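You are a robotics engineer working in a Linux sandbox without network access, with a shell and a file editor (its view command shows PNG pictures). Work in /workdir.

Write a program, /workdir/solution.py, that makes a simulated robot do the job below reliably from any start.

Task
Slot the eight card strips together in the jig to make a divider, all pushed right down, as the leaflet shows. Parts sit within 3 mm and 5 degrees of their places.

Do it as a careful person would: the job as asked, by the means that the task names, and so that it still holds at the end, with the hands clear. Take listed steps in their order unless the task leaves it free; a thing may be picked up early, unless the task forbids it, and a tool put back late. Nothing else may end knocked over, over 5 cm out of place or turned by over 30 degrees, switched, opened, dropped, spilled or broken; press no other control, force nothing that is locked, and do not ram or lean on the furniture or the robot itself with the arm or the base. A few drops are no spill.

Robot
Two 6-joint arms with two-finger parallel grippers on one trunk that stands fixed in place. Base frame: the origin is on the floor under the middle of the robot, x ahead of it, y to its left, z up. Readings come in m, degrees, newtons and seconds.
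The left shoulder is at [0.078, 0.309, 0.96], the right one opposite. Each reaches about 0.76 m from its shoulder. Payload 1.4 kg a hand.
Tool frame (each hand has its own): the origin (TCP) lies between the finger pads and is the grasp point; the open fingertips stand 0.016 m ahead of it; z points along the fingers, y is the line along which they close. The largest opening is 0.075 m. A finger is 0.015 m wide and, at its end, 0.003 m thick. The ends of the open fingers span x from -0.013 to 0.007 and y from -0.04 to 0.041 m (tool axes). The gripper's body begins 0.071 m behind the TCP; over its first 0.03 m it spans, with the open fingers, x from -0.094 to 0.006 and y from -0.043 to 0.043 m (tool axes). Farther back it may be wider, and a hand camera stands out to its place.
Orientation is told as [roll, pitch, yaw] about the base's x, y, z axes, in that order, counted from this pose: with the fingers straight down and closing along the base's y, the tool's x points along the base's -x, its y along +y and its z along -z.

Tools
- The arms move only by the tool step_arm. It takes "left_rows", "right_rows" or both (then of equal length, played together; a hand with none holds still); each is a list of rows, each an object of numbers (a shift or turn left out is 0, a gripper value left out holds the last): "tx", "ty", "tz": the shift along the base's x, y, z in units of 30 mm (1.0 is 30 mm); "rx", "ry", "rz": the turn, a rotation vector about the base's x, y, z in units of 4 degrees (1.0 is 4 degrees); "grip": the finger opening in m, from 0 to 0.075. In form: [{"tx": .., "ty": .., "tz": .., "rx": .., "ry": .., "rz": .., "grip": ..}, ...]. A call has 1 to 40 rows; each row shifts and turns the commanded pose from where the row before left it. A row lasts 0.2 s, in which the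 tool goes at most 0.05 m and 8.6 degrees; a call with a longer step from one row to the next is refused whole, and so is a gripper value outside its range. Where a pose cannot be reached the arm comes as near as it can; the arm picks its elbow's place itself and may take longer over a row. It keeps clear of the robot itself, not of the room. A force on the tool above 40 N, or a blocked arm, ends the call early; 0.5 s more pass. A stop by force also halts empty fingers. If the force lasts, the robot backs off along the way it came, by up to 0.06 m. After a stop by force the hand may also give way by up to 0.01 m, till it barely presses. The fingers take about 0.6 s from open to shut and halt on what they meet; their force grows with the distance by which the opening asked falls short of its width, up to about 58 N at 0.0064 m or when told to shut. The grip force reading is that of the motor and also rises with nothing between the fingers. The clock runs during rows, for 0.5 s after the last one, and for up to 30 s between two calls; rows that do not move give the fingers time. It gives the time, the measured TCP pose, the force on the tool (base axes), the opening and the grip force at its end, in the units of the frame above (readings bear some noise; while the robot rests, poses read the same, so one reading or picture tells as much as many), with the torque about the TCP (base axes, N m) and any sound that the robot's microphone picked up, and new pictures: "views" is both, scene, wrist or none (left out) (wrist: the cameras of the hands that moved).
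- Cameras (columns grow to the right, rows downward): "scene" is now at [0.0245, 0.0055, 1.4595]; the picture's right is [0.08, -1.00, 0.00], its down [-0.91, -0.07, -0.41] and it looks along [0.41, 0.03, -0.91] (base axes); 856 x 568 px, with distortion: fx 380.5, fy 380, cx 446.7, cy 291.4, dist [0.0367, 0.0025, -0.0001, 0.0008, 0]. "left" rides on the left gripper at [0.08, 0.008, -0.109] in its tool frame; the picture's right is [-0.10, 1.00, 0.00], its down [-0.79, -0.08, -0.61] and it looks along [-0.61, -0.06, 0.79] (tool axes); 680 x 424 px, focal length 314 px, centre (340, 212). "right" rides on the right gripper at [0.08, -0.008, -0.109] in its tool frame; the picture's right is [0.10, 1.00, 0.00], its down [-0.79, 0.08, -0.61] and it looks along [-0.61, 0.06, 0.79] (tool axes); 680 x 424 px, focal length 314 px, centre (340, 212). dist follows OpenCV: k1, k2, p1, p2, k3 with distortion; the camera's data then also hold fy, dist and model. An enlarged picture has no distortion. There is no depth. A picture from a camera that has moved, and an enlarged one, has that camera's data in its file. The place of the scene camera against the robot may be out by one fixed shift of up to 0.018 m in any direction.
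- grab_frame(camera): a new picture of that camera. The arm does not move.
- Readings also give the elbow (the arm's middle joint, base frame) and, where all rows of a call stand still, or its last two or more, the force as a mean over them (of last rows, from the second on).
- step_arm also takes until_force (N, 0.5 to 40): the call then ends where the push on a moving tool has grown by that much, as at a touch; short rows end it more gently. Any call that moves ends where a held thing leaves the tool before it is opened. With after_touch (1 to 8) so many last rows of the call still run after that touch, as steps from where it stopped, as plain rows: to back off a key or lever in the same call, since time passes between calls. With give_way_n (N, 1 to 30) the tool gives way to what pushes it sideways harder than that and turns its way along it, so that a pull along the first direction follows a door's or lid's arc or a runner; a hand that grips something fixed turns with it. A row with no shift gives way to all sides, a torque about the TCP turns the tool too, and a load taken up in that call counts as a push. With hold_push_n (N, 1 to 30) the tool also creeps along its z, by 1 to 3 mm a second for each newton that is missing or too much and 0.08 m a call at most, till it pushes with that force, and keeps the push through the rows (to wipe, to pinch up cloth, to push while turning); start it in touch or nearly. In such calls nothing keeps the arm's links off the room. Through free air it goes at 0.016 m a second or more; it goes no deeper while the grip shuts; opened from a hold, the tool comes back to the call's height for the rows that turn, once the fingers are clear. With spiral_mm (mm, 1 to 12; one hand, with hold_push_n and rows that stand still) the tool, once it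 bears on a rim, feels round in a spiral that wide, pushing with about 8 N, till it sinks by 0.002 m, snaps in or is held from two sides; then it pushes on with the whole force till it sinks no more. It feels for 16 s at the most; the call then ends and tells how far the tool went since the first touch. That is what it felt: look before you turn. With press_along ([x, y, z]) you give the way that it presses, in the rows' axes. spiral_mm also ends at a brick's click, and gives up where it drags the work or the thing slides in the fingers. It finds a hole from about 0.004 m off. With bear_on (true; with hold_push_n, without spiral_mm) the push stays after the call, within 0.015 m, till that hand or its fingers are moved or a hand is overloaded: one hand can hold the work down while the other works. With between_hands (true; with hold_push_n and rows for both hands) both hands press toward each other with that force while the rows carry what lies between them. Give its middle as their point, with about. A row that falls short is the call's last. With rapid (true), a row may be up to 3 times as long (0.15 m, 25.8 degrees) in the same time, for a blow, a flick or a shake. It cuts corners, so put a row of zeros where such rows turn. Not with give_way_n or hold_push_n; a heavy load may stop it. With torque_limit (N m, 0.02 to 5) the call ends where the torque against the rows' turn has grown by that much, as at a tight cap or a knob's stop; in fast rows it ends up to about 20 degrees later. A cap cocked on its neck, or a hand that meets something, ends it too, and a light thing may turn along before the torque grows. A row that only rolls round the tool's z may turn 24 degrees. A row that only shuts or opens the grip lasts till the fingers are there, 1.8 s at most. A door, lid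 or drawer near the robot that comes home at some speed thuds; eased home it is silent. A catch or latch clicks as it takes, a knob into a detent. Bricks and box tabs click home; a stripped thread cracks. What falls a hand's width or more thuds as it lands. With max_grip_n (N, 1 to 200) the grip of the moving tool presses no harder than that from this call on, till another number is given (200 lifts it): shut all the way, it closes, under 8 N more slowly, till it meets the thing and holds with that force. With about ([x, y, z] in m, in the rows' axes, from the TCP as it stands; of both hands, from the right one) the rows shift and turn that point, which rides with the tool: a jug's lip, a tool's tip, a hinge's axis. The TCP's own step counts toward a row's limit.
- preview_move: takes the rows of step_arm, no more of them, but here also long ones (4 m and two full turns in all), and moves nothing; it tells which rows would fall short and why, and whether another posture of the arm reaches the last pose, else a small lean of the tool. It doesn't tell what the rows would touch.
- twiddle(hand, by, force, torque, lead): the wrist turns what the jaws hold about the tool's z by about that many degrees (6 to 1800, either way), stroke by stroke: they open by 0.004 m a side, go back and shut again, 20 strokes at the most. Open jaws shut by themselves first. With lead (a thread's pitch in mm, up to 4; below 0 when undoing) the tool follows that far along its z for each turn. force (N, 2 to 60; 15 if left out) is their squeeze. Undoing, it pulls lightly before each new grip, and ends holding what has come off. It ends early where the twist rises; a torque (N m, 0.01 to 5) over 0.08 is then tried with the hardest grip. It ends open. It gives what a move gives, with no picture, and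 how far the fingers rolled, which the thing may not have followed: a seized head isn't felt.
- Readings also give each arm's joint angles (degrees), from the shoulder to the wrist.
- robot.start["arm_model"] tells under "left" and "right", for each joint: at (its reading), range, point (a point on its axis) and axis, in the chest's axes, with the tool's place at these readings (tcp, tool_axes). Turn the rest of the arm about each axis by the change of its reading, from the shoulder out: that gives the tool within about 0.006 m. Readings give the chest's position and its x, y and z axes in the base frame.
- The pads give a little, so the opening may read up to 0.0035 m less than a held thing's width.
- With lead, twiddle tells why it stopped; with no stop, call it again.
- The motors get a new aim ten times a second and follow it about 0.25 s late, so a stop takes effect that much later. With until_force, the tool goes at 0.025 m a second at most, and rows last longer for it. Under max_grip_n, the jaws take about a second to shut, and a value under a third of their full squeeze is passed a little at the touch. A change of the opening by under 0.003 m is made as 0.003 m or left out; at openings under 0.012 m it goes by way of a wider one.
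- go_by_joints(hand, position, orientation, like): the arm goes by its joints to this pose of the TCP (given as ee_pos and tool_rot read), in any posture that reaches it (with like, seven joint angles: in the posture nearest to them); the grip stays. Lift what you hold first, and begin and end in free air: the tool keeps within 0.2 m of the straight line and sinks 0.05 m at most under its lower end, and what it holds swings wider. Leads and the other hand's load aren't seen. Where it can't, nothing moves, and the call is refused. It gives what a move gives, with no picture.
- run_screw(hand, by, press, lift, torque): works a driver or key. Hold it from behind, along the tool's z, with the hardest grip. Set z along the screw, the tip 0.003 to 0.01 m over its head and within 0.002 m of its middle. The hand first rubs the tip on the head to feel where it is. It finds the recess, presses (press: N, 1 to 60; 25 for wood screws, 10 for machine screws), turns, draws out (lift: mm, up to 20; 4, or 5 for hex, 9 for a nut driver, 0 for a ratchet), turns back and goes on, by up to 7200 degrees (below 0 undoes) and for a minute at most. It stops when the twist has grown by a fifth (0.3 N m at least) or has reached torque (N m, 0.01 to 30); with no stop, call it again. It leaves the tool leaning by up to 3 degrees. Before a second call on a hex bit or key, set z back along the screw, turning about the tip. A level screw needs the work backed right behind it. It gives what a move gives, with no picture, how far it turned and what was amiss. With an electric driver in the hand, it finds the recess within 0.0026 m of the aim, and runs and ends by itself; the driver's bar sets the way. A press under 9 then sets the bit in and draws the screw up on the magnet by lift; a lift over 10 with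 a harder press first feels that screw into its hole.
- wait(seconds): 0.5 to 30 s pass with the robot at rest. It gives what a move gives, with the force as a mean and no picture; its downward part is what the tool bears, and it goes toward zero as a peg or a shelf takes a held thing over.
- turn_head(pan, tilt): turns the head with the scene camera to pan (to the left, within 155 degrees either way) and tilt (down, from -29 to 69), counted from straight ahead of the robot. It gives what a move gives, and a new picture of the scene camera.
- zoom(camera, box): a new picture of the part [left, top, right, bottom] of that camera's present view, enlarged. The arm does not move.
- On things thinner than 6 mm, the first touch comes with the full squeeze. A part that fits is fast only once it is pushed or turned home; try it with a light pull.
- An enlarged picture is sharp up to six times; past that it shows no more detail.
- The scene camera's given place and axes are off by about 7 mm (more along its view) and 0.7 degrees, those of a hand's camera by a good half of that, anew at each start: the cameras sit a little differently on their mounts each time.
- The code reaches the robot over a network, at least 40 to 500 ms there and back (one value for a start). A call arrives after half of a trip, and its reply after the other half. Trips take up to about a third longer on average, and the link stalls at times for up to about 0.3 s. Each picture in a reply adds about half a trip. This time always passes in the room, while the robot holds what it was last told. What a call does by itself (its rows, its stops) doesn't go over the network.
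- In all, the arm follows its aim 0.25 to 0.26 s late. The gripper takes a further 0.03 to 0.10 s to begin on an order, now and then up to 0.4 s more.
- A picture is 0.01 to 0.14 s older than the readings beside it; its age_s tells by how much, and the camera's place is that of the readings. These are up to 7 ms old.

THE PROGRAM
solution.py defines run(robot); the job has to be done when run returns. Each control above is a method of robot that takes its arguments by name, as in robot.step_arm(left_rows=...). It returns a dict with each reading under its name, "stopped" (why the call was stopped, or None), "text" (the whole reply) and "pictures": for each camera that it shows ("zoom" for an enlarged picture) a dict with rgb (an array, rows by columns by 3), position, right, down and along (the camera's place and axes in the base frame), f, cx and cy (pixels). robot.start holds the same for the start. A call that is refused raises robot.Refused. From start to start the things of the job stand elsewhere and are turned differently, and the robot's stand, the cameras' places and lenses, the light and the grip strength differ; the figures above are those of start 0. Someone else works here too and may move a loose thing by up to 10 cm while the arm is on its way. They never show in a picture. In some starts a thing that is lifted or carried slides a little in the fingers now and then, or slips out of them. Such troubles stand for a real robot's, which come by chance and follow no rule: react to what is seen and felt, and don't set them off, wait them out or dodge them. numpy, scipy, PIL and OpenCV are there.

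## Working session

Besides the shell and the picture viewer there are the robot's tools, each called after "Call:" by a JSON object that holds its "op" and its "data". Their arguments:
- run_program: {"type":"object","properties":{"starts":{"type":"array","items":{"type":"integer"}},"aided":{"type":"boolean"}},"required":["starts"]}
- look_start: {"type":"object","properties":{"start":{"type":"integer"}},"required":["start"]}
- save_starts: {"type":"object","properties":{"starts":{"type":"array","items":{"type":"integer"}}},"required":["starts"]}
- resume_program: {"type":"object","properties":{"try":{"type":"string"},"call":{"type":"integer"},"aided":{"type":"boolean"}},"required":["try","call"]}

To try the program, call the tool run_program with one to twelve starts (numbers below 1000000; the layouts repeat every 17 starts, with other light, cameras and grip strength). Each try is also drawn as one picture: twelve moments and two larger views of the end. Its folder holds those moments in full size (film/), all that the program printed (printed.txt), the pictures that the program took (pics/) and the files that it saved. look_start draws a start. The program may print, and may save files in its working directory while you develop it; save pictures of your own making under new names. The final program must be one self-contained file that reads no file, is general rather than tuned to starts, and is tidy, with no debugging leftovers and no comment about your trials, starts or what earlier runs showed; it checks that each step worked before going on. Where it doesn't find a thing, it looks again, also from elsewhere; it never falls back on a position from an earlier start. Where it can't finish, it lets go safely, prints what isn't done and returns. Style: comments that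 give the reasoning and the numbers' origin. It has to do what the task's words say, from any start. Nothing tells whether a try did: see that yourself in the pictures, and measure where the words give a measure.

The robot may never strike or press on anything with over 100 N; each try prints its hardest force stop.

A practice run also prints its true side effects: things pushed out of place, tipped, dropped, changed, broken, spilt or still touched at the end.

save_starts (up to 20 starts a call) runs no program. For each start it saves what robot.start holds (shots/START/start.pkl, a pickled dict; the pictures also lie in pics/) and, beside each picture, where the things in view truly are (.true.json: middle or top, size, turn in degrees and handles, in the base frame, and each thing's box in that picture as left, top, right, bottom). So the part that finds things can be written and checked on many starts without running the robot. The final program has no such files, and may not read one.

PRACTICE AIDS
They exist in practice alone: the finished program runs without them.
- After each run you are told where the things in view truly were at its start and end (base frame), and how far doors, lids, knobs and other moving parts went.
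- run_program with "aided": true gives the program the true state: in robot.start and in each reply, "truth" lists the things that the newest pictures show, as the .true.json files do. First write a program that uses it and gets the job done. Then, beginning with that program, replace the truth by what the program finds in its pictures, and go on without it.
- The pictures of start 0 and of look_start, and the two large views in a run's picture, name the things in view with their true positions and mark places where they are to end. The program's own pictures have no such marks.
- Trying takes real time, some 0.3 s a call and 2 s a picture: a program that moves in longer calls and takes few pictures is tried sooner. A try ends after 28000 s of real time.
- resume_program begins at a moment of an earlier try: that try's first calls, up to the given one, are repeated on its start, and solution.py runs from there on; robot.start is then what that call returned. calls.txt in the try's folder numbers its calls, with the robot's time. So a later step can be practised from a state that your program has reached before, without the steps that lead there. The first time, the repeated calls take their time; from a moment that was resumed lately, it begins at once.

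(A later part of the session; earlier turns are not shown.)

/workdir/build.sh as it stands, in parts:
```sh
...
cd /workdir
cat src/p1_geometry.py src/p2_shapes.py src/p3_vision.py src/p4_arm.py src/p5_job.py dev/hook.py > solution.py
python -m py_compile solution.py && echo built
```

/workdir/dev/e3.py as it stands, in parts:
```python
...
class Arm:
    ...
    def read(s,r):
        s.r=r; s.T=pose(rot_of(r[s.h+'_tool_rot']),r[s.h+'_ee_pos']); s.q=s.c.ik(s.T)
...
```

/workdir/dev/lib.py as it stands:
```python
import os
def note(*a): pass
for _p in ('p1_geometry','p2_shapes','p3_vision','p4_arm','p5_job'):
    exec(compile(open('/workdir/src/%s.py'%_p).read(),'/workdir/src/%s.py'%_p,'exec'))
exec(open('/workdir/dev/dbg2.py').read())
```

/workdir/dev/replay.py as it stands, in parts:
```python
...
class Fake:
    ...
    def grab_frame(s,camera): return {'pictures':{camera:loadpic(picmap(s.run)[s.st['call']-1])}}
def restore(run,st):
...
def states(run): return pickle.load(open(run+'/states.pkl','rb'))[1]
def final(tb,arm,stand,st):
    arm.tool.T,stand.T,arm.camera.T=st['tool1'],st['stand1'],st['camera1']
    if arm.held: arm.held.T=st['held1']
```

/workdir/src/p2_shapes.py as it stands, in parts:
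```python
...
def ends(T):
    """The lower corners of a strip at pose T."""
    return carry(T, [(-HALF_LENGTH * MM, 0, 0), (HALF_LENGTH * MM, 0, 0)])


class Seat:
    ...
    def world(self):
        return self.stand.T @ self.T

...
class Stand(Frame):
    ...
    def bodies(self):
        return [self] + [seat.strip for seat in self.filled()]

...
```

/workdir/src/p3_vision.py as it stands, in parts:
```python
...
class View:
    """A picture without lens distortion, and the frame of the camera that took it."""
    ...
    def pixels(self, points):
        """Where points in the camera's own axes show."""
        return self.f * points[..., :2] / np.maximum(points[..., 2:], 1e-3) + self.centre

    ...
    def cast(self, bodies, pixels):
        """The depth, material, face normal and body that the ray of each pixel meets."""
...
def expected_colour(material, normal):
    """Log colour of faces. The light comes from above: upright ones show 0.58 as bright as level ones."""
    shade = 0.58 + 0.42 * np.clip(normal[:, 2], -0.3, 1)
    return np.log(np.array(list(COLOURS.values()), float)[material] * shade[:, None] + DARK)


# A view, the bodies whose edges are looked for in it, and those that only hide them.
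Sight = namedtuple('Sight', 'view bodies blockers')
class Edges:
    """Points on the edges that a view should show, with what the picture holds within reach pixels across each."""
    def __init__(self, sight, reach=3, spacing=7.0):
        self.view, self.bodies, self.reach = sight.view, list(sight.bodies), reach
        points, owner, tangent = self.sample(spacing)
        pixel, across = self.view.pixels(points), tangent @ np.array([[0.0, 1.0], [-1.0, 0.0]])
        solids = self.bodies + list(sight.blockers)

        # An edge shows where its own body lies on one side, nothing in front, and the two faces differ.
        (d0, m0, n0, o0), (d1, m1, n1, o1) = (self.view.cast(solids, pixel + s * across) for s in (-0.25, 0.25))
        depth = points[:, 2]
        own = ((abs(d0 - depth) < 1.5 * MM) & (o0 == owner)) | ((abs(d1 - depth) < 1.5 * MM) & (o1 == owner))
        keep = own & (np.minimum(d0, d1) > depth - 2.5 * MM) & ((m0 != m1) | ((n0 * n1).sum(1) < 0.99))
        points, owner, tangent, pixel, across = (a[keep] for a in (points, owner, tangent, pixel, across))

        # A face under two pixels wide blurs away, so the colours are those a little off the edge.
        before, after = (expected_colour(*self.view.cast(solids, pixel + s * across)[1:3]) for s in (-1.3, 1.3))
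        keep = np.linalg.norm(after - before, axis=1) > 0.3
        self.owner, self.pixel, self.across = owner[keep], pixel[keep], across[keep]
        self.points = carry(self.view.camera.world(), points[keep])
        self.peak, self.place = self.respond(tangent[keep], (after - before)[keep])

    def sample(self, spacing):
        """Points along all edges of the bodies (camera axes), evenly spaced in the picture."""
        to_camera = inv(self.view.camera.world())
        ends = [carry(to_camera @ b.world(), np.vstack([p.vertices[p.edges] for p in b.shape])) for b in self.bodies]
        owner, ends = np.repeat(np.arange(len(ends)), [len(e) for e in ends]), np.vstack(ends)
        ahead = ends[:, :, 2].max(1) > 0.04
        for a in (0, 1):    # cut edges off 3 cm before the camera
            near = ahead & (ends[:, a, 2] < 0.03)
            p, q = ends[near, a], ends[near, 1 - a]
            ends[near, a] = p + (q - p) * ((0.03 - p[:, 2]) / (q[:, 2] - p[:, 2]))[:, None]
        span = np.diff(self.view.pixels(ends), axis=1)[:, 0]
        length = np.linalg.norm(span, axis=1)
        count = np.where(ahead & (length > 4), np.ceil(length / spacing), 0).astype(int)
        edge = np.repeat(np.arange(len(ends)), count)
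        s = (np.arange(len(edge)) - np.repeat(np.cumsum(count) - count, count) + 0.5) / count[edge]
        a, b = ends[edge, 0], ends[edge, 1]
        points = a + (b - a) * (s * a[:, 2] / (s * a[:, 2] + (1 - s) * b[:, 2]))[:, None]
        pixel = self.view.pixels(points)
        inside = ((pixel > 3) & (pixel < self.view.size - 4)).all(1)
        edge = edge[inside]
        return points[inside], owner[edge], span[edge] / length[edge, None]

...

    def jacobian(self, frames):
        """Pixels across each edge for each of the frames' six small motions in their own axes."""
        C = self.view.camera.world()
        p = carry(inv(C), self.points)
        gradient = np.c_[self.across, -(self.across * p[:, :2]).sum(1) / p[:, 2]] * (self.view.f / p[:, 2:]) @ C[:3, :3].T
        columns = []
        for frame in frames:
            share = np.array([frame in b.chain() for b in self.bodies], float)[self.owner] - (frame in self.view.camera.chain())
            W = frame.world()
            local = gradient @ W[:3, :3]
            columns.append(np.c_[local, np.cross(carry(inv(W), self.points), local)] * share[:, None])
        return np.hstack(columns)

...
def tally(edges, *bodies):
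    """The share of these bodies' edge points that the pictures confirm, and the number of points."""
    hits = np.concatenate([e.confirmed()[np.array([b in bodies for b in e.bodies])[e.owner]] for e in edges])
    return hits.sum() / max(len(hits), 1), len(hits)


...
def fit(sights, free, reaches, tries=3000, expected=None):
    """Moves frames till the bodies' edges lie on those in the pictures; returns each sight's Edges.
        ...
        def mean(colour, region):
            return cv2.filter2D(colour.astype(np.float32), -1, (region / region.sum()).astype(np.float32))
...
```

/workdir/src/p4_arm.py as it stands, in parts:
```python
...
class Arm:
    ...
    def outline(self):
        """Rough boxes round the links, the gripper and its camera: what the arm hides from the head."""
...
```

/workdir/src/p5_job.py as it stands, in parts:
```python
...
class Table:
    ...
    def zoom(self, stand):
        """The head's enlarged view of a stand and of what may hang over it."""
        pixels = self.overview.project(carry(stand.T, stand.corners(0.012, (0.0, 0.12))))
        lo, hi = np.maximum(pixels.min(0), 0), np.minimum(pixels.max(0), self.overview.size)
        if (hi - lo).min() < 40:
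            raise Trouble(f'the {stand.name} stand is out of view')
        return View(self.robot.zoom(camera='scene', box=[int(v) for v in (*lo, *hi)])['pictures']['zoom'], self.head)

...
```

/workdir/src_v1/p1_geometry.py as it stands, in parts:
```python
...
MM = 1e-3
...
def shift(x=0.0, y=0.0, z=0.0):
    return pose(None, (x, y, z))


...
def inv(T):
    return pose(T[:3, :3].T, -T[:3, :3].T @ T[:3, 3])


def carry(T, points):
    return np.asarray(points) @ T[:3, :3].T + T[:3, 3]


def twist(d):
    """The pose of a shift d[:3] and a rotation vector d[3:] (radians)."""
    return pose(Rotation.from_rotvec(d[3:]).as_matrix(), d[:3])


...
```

View /workdir/view/a.png

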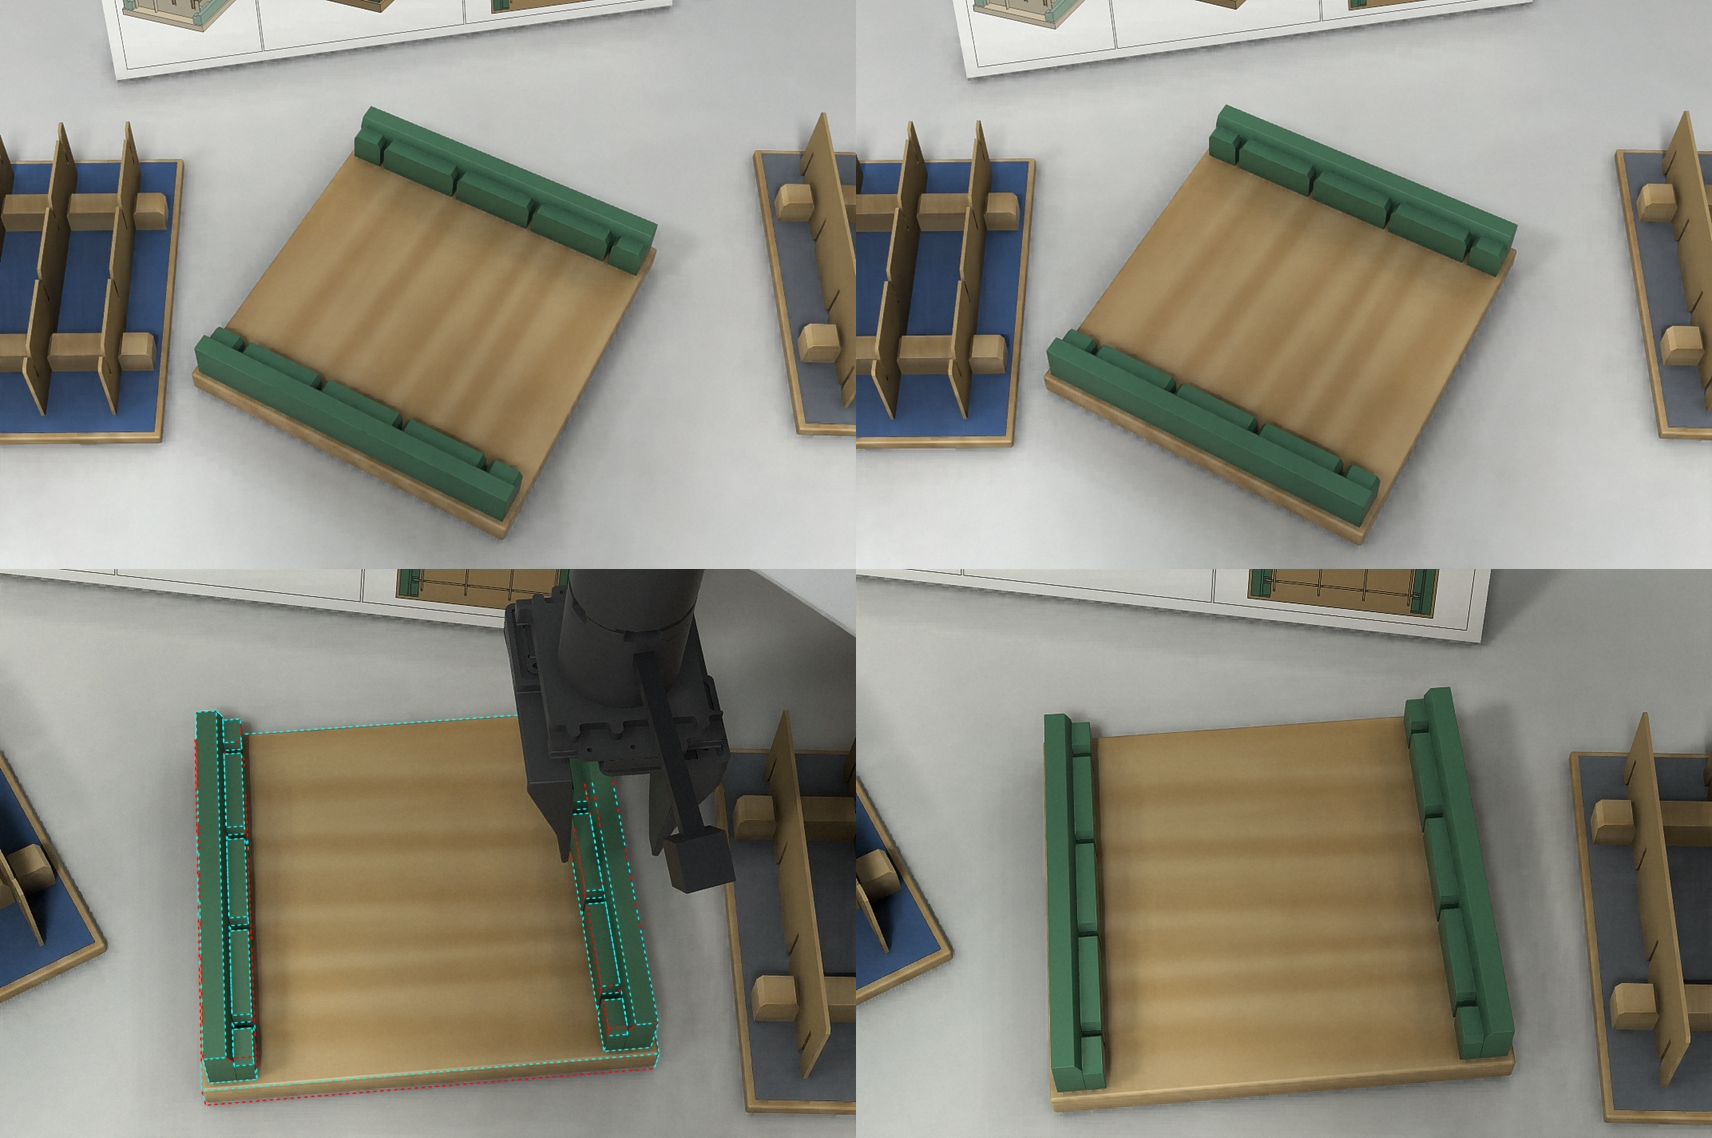

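```bash
cd /workdir; python dev/t_eval.py share; cat > dev/patch1.py <<'E'
def respond(self, tangent, step):
    offsets = np.arange(-self.reach - 2, self.reach + 3, dtype=np.float32)
    if not len(step):
        return np.zeros((2, 0, len(offsets) - 4), np.float32)
    line = self.pixel[:, None] + offsets[None, :, None] * self.across[:, None]
    profile = sum(cv2.remap(self.view.log, (line + k * tangent[:, None]).astype(np.float32), None, cv2.INTER_LINEAR,
                            borderMode=cv2.BORDER_REPLICATE) for k in (-1.5, 0, 1.5)) / 3
    slope = gaussian_filter1d(profile, 0.9, axis=1, order=1)
    def hue(c): return c - c.mean(-1, keepdims=True)
    def peaks(slope, step, floor):
        contrast = np.linalg.norm(step, axis=1, keepdims=True) + 1e-9
        way = (step / contrast).astype(np.float32)[:, None]
        along = (slope * way).sum(2)
        wrong = np.linalg.norm(hue(slope - along[..., None] * way)[:, 2:-2], axis=2)
        left, mid, right = along[:, 1:-3], along[:, 2:-2], along[:, 3:-1]
        is_peak = (mid > left) & (mid >= right) & (mid > 0.02)
        strength = np.tanh(mid / (floor + 0.05 * contrast)) ** 2 * np.exp(-(wrong / (0.3 * abs(mid) + 0.01)) ** 2)
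        fraction = 0.5 * (left - right) / np.minimum(left - 2 * mid + right, -1e-6)
        return np.where(is_peak, [strength, fraction], 0).astype(np.float32)
    a = peaks(slope, step, 0.04)
    b = peaks(hue(slope), hue(step), float(os.environ.get('FL',0.03)))
    b[0] *= (np.linalg.norm(hue(step), axis=1, keepdims=True) > 0.25) * float(os.environ.get('W',1))
    s, f = np.where(a[0] > b[0], a, b)
    return s, offsets[2:-2] + f
Edges.respond = respond
E
python dev/t_eval.py share dev/patch1.py;  FL=0.015 python dev/t_eval.py share dev/patch1.py
```

```text
hand [0.55 0.6  0.72 0.77] head [0.44 0.59 0.71 0.79] outline [0.5  0.52 0.57 0.62]
wrong head [0.38 0.5  0.61 0.77] outline [0.02 0.07 0.5  0.61]
held hand [0.58 0.68 0.76 0.84] [40. 41. 51. 57.] head [0.25 0.3  0.53 0.68] [12. 14. 24. 70.] loose [0.45 0.47 0.59 0.65]
hand [0.63 0.8  0.85 0.89] head [0.52 0.64 0.81 0.91] outline [0.51 0.52 0.69 0.82]
wrong head [0.44 0.57 0.68 0.77] outline [0.03 0.1  0.5  0.8 ]
held hand [0.75 0.77 0.85 0.93] [40. 41. 51. 57.] head [0.25 0.35 0.65 0.79] [12. 14. 24. 70.] loose [0.53 0.68 0.8  0.89]
hand [0.64 0.81 0.85 0.89] head [0.53 0.64 0.83 0.92] outline [0.5  0.52 0.69 0.87]
wrong head [0.44 0.58 0.68 0.77] outline [0.03 0.1  0.5  0.8 ]
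held hand [0.75 0.79 0.86 0.93] [40. 41. 51. 57.] head [0.25 0.35 0.65 0.79] [12. 14. 24. 70.] loose [0.53 0.69 0.81 0.9 ]
```

```bash
cd /workdir; python - <<'E'
import re
s=open('src/p3_vision.py').read()
a=s.index('        slope = gaussian_filter1d(profile'); b=s.index('    def jacobian')
s=s[:a]+'''        slope = gaussian_filter1d(profile, 0.9, axis=1, order=1)
        # A shadow can take away the step in brightness between two faces, but not that in hue.
        plain, tinted = steps(slope, step, 0.04), steps(hue(slope), hue(step), 0.025)
        tinted[0] *= np.linalg.norm(hue(step), axis=1, keepdims=True) > 0.25
        strength, fraction = np.where(plain[0] > tinted[0], plain, tinted)
        return strength, offsets[2:-2] + fraction

'''+s[b:]
s=s.replace('''# A view, the bodies whose''','''def hue(colour):
    return colour - colour.mean(-1, keepdims=True)


def steps(slope, step, faint):
    """Peaks in rows of colour slopes that are like each row's expected step: their strengths (0 to 1) and
    their places within a pixel. Shading changes all channels alike and is forgiven; a wrong hue is not."""
    contrast = np.linalg.norm(step, axis=1, keepdims=True) + 1e-9
    way = (step / contrast).astype(np.float32)[:, None]
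    along = (slope * way).sum(2)
    wrong = np.linalg.norm(hue(slope - along[..., None] * way)[:, 2:-2], axis=2)
    left, mid, right = along[:, 1:-3], along[:, 2:-2], along[:, 3:-1]
    strength = np.tanh(mid / (faint + 0.05 * contrast)) ** 2 * np.exp(-(wrong / (0.3 * abs(mid) + 0.01)) ** 2)
    fraction = 0.5 * (left - right) / np.minimum(left - 2 * mid + right, -1e-6)
    return np.where((mid > left) & (mid >= right) & (mid > 0.02), [strength, fraction], 0).astype(np.float32)


# A view, the bodies whose''')
open('src/p3_vision.py','w').write(s)
E
time python dev/t_eval.py slide
cat > dev/patch2.py <<'E'
def init(self, sight, reach=3, spacing=7.0):
    self.view, self.bodies, self.reach = sight.view, list(sight.bodies), reach
    points, owner, tangent = self.sample(spacing)
    pixel, across = self.view.pixels(points), tangent @ np.array([[0.0, 1.0], [-1.0, 0.0]])
    solids = self.bodies + list(sight.blockers)
    (d0, m0, n0, o0), (d1, m1, n1, o1) = (self.view.cast(solids, pixel + s * across) for s in (-0.25, 0.25))
    depth = points[:, 2]
    own = ((abs(d0 - depth) < 1.5 * MM) & (o0 == owner)) | ((abs(d1 - depth) < 1.5 * MM) & (o1 == owner))
    jump = abs(d0 - d1) > 8 * MM
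    keep = own & (np.minimum(d0, d1) > depth - 2.5 * MM) & ((m0 != m1) | ((n0 * n1).sum(1) < 0.99) | jump)
    points, owner, tangent, pixel, across, jump = (a[keep] for a in (points, owner, tangent, pixel, across, jump))
    before, after = (expected_colour(*self.view.cast(solids, pixel + s * across)[1:3]) for s in (-1.3, 1.3))
    step = after - before
    strip = np.array([isinstance(b, Strip) for b in self.bodies])[owner]
    either = jump & strip & (np.linalg.norm(hue(step), axis=1) < 0.15)
    keep = (np.linalg.norm(step, axis=1) > 0.3) | either
    step[either] = 0.2
    self.owner, self.pixel, self.across = owner[keep], pixel[keep], across[keep]
    self.points = carry(self.view.camera.world(), points[keep])
    self.peak, self.place = self.respond(tangent[keep], step[keep])
    e = either[keep]
    p, l = self.respond(tangent[keep], -step[keep])
    use = e[:, None] & (p > self.peak)
    self.peak, self.place = np.where(use, p, self.peak), np.where(use, l, self.place)
Edges.__init__ = init
E
python dev/t_eval.py share dev/patch2.py;  python dev/t_eval.py slide dev/patch2.py
```

```text
62 false slid 0.0 err x [0.07 0.24 0.51] z [0.17 0.38 0.87]
perturbed [ 4.06  8.18 14.75] found 0.20967741935483872 err x [ 2.31  6.38  8.93 19.65] z [ 3.24  7.18 10.66 17.96] bad 0.6612903225806451
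hand [0.67 0.81 0.87 0.91] head [0.5  0.68 0.85 0.93] outline [0.5  0.52 0.7  0.85]
wrong head [0.43 0.58 0.71 0.78] outline [0.03 0.08 0.48 0.8 ]
held hand [0.64 0.68 0.85 0.89] [63. 65. 68. 73.] head [0.58 0.71 0.83 0.88] [16. 21. 28. 83.] loose [0.69 0.76 0.84 0.9 ]
62 false slid 0.0 err x [0.1  0.27 1.39] z [0.23 0.48 1.36]
perturbed [ 4.06  8.18 14.75] found 0.20967741935483872 err x [ 1.82  5.14  8.79 19.65] z [ 3.46  7.68 10.89 18.11] bad 0.6451612903225806
real	0m35.898s
user	0m49.488s
sys	0m0.076s
```

```bash
cd /workdir; python - <<'E'
s=open('src/p3_vision.py').read()
a=s.index('        # An edge shows where its own body'); b=s.index('    def sample(')
s=s[:a]+'''        # An edge shows where its own body lies on one side, nothing in front, and the two faces differ.
        (d0, m0, n0, o0), (d1, m1, n1, o1) = (self.view.cast(solids, pixel + s * across) for s in (-0.25, 0.25))
        depth, apart = points[:, 2], abs(d0 - d1) > 8 * MM
        own = ((abs(d0 - depth) < 1.5 * MM) & (o0 == owner)) | ((abs(d1 - depth) < 1.5 * MM) & (o1 == owner))
        keep = own & (np.minimum(d0, d1) > depth - 2.5 * MM) & ((m0 != m1) | ((n0 * n1).sum(1) < 0.99) | apart)
        points, owner, tangent, pixel, across, apart = (a[keep] for a in (points, owner, tangent, pixel, across, apart))

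        # A face under two pixels wide blurs away, so the colours are those a little off the edge.
        before, after = (expected_colour(*self.view.cast(solids, pixel + s * across)[1:3]) for s in (-1.3, 1.3))
        step = after - before
        # Shadows decide whether a strip is lighter or darker than the card or wood behind it.
        either = apart & np.array([isinstance(b, Strip) for b in self.bodies])[owner] & (np.linalg.norm(hue(step), axis=1) < 0.15)
        step[either] = 0.2
        keep = np.linalg.norm(step, axis=1) > 0.3
        self.owner, self.pixel, self.across = owner[keep], pixel[keep], across[keep]
        self.points = carry(self.view.camera.world(), points[keep])
        self.peak, self.place = self.respond(tangent[keep], step[keep], either[keep])

'''+s[b:]
a=s.index('    def respond('); b=s.index('    def jacobian')
s=s[:a]+'''    def respond(self, tangent, step, either):
        """The strength (0 to 1) and the exact place of each colour step of the expected kind."""
        offsets = np.arange(-self.reach - 2, self.reach + 3, dtype=np.float32)
        if not len(step):
            return np.zeros((2, 0, len(offsets) - 4), np.float32)
        line = self.pixel[:, None] + offsets[None, :, None] * self.across[:, None]
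        profile = sum(cv2.remap(self.view.log, (line + k * tangent[:, None]).astype(np.float32), None, cv2.INTER_LINEAR,
                                borderMode=cv2.BORDER_REPLICATE) for k in (-1.5, 0, 1.5)) / 3
        slope = gaussian_filter1d(profile, 0.9, axis=1, order=1)
        plain, other = steps(slope, step, 0.04), steps(hue(slope), hue(step), 0.025)
        # A shadow can take away the step in brightness between two faces, but not that in hue.
        other[0] *= np.linalg.norm(hue(step), axis=1, keepdims=True) > 0.25
        other[:, either] = steps(slope[either], -step[either], 0.04)
        strength, fraction = np.where(plain[0] > other[0], plain, other)
        return strength, offsets[2:-2] + fraction

'''+s[b:]
open('src/p3_vision.py','w').write(s)
E
cat > dev/t_sl.py <<'E'
exec(open('dev/replay.py').read())
runs=['runs/013_start2','runs/013_start5','runs/013_start8']
L=[(r,s) for r in runs for s in states(r)[:(50 if r[-1]=='5' else 99)] if 'tool1' in s and s['held']]
rng=np.random.default_rng(0)
def sights(tb,arm,stand,run,st):
    hand=View(Fake(run,st).grab_frame(arm.name)['pictures'][arm.name],arm.camera); head=tb.zoom(stand); carried=arm.fingers+([arm.held] if arm.held else []); others=[s for s in tb.stands.values() if s is not stand]
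    return [Sight(hand,stand.bodies()+carried,[arm.palm]+others),Sight(head,stand.bodies()+carried,arm.outline()+others)]
for run,st in L[::3]:
    tb,arm,stand,loose,far=restore(run,st); final(tb,arm,stand,st); T=arm.held.T; S=sights(tb,arm,stand,run,st); strip=arm.held
    alone=[Sight(s.view,[strip],s.blockers+[b for b in s.bodies if b is not strip]) for s in S]
    e0=[Edges(s) for s in alone]; out=[]
    for k in(0,1,1):
        d=np.array([rng.normal()*.004,0,rng.normal()*.004,0,np.radians(rng.normal()*4),0])*k
        strip.T=T@shift(z=.048)@twist(d)@shift(z=-.048); before=abs(ends(inv(T)@strip.T)-ends(np.eye(4))).max()*1e3
        e=fit(alone,{strip:HELD_DOUBT},(10,6,4),0); h,n=tally(e,strip)
        h2,n2=tally(fit(alone,{strip:SLID_DOUBT},(50,10,4)),strip); m=abs(ends(inv(T)@strip.T)-ends(np.eye(4))).max(0)*1e3
        out.append('%4.1f: %3d/%3d>%3d/%3d e%4.1f %4.1f'%(before,h*n,n,h2*n2,n2,m[0],m[2]))
    print(run[-1],'%2d'%st['n'],st['held'][0][0],'%3d'%len(e0[1].owner),' | '.join(out))
E
python dev/t_sl.py
```

```text
2  7 l 230  0.0: 215/305>214/304 e 0.0  0.2 |  4.5: 217/305>214/304 e 0.0  0.0 |  8.5:  97/301>215/305 e 0.0  0.2
2 10 l 169  0.0: 198/237>198/237 e 0.0  0.4 |  9.0:  83/216>200/239 e 0.1  0.4 |  4.3: 190/229>197/236 e 0.0  0.4
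2 16 l 146  0.0: 176/217>176/217 e 0.2  0.0 |  5.0: 149/224>176/216 e 0.2  0.3 |  6.2: 157/235>176/219 e 0.1  0.4
2 23 l 156  0.0: 186/229>186/229 e 0.1  0.2 |  3.5: 185/228>186/228 e 0.1  0.3 |  3.2: 187/229>186/229 e 0.1  0.2
2 29 l 151  0.0: 180/223>181/223 e 0.1  0.5 | 14.8: 128/216>180/226 e 0.8  2.6 |  4.9: 142/226>180/223 e 0.1  0.2
2 35 u  31  0.0: 107/109>107/109 e 0.4  0.2 |  7.7:  92/101>103/105 e 2.0  5.8 |  7.1: 109/113>110/110 e 1.7  2.5
2 38 u  36  0.0: 104/112> 99/110 e 0.2  3.6 |  9.1:  93/101> 99/110 e 0.7  2.8 | 15.9:  98/113>108/123 e13.1 12.9
2 41 u  58  0.0: 128/133>128/134 e 0.4  1.6 |  9.5: 114/127>127/132 e 1.0  3.1 | 11.2: 128/140>128/138 e 6.4  8.6
2 44 u  26  0.0:  95/101> 93/ 99 e 1.2  3.4 |  8.8:  95/107>103/109 e12.0  7.4 |  9.3:  93/101> 94/100 e 2.8  7.5
2 47 u  31  0.0:  97/108> 95/107 e 1.2  4.5 |  7.1:  95/111>100/111 e11.8  7.7 | 13.9:  93/102> 91/ 98 e 5.7 11.5
2 50 u  53  0.0: 128/130>125/128 e 1.0  1.8 |  8.0: 121/131>128/132 e 3.2  3.9 | 11.1: 122/126>125/130 e 0.6  4.6
2 53 u  28  0.0:  91/103> 91/103 e 1.1  3.7 | 10.0:  90/105> 89/104 e 5.8  6.0 |  7.3:  91/107> 94/110 e 9.5  3.5
2 56 u  36  0.0:  96/112>100/114 e 0.0  2.4 |  1.6:  99/113>100/114 e 0.1  2.1 | 12.3: 106/114>106/118 e 2.0  5.0
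2 62 u  40  0.0: 113/115>112/114 e 1.0  1.1 |  3.9: 110/114>113/115 e 0.9  1.5 |  5.6: 112/119>112/114 e 0.8  0.9
2 65 u  34  0.0: 103/105> 99/102 e 0.5  0.9 |  6.0: 107/113>100/104 e 0.4  1.4 |  5.4:  98/103> 99/103 e 0.4  1.8
2 72 u  63  0.0: 134/135>134/135 e 0.4  0.5 | 10.6: 123/135>135/146 e11.4  1.6 |  4.1: 123/126>134/135 e 0.4  0.6
2 78 u  78  0.0: 147/154>147/154 e 1.3  1.9 | 10.3: 142/150>147/154 e 1.2  1.9 |  6.1: 147/155>146/153 e 1.1  1.6
5  8 l 182  0.0: 213/260>213/260 e 0.0  0.1 |  8.2: 149/250>212/259 e 0.0  0.3 |  8.6: 122/249>212/259 e 0.0  0.2
5 14 l 119  0.0: 163/193>163/193 e 0.1  0.1 | 10.5:  96/197>164/193 e 0.1  0.1 | 10.9: 111/202>163/193 e 0.1  0.1
5 20 l 150  0.0: 172/225>172/225 e 0.2  0.1 | 10.2: 139/235>165/235 e 1.8  4.9 |  9.3: 119/229>172/221 e 0.1  0.6
5 26 l 154  0.0: 170/231>170/231 e 0.0  0.0 |  5.2: 189/226>169/231 e 0.1  0.3 |  7.9: 171/233>170/231 e 0.0  0.1
5 33 u  21  0.0:  89/ 89> 88/ 89 e 0.8  1.7 |  5.3:  86/ 87> 86/ 87 e 5.7 12.5 |  9.0:  78/ 80> 86/ 88 e 6.9 10.8
5 36 u  17  0.0:  81/ 84> 82/ 85 e 0.6  4.0 | 11.2:  75/ 83> 84/ 87 e 2.7  3.9 |  3.0:  79/ 83> 81/ 85 e 0.3  2.8
5 39 u  23  0.0:  84/ 90> 84/ 91 e 0.4  1.5 | 14.6:  86/ 91> 88/ 92 e 8.0 23.1 |  4.5:  81/ 89> 84/ 91 e 0.4  0.9
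5 42 u  23  0.0:  84/ 91> 84/ 91 e 0.1  2.6 | 19.9:  80/ 92> 81/ 88 e13.4 17.1 |  6.1:  84/ 92> 84/ 91 e 0.4  3.9
5 45 u  22  0.0:  84/ 90> 86/ 90 e 2.1  5.1 |  8.6:  83/ 92> 83/ 91 e 2.6  6.6 | 15.7:  86/ 95> 85/ 95 e11.9 15.9
5 48 u  23  0.0:  80/ 90> 86/ 92 e 3.5  6.3 | 19.9:  64/ 90> 87/ 93 e 2.2  1.6 |  7.0:  73/ 87> 87/ 93 e 3.3  5.5
8 12 l  35  0.0:  86/108> 87/107 e 1.2  1.7 | 12.4:  68/103> 80/105 e 0.6  3.4 |  4.8:  85/109> 87/108 e 1.1  1.7
8 18 l  75  0.0: 122/145>126/145 e 0.6  0.8 |  3.8: 116/139>126/145 e 0.6  0.9 | 14.1:  91/129>122/145 e 0.5  0.6
8 21 l  64  0.0: 113/133>112/133 e 0.1  1.6 |  7.2: 116/137>113/133 e 0.3  0.7 | 11.1:  82/124>114/134 e 0.3  0.8
8 27 l  83  0.0: 137/154>137/154 e 0.3  1.8 |  5.3: 106/136>137/154 e 0.3  0.6 | 11.4:  95/130>133/152 e 0.5  3.2
8 35 l  92  0.0: 137/155>145/159 e 0.9  4.7 | 20.6:  90/137>102/133 e 5.7 11.0 | 10.8: 102/142>141/156 e 1.0  5.2
8 38 l  99  0.0: 146/164>148/166 e 0.0  1.4 |  8.4: 129/175>147/166 e 0.3  2.0 |  4.2: 143/168>147/165 e 0.0  1.3
8 41 l  93  0.0: 138/159>139/160 e 0.1  2.2 |  6.3: 133/166>140/161 e 0.1  2.2 | 15.0: 123/172>120/177 e17.4  1.1
8 44 l  92  0.0: 141/157>141/158 e 0.2  1.2 |  4.1: 137/155>143/159 e 0.3  1.2 | 11.2: 123/144>141/157 e 0.0  1.9
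8 47 l  91  0.0: 140/159>142/159 e 0.1  1.2 |  5.0: 125/156>142/159 e 0.1  1.2 |  6.4: 136/150>140/157 e 0.1  1.7
8 55 u 198  0.0: 232/273>231/270 e 0.0  0.4 |  2.2: 233/272>232/273 e 0.0  0.2 | 10.3: 219/266>231/270 e 0.0  0.6
8 58 u 113  0.0: 153/183>154/184 e 0.1  0.3 | 12.0: 113/186>156/185 e 0.1  0.5 |  7.6: 131/205>154/184 e 0.1  0.1
8 64 u 149  0.0: 182/217>182/217 e 0.2  0.1 |  5.6: 155/218>182/217 e 0.2  0.1 | 12.9:  95/233>183/218 e 0.2  0.1
8 70 u 149  0.0: 170/221>170/221 e 0.2  0.1 |  7.2: 144/217>170/221 e 0.2  0.1 | 10.1: 125/215>170/221 e 0.2  0.1
8 77 u 148  0.0: 190/215>189/214 e 0.3  0.6 |  9.6: 159/217>188/214 e 0.3  0.9 |  7.6: 191/217>190/215 e 0.3  0.5
```

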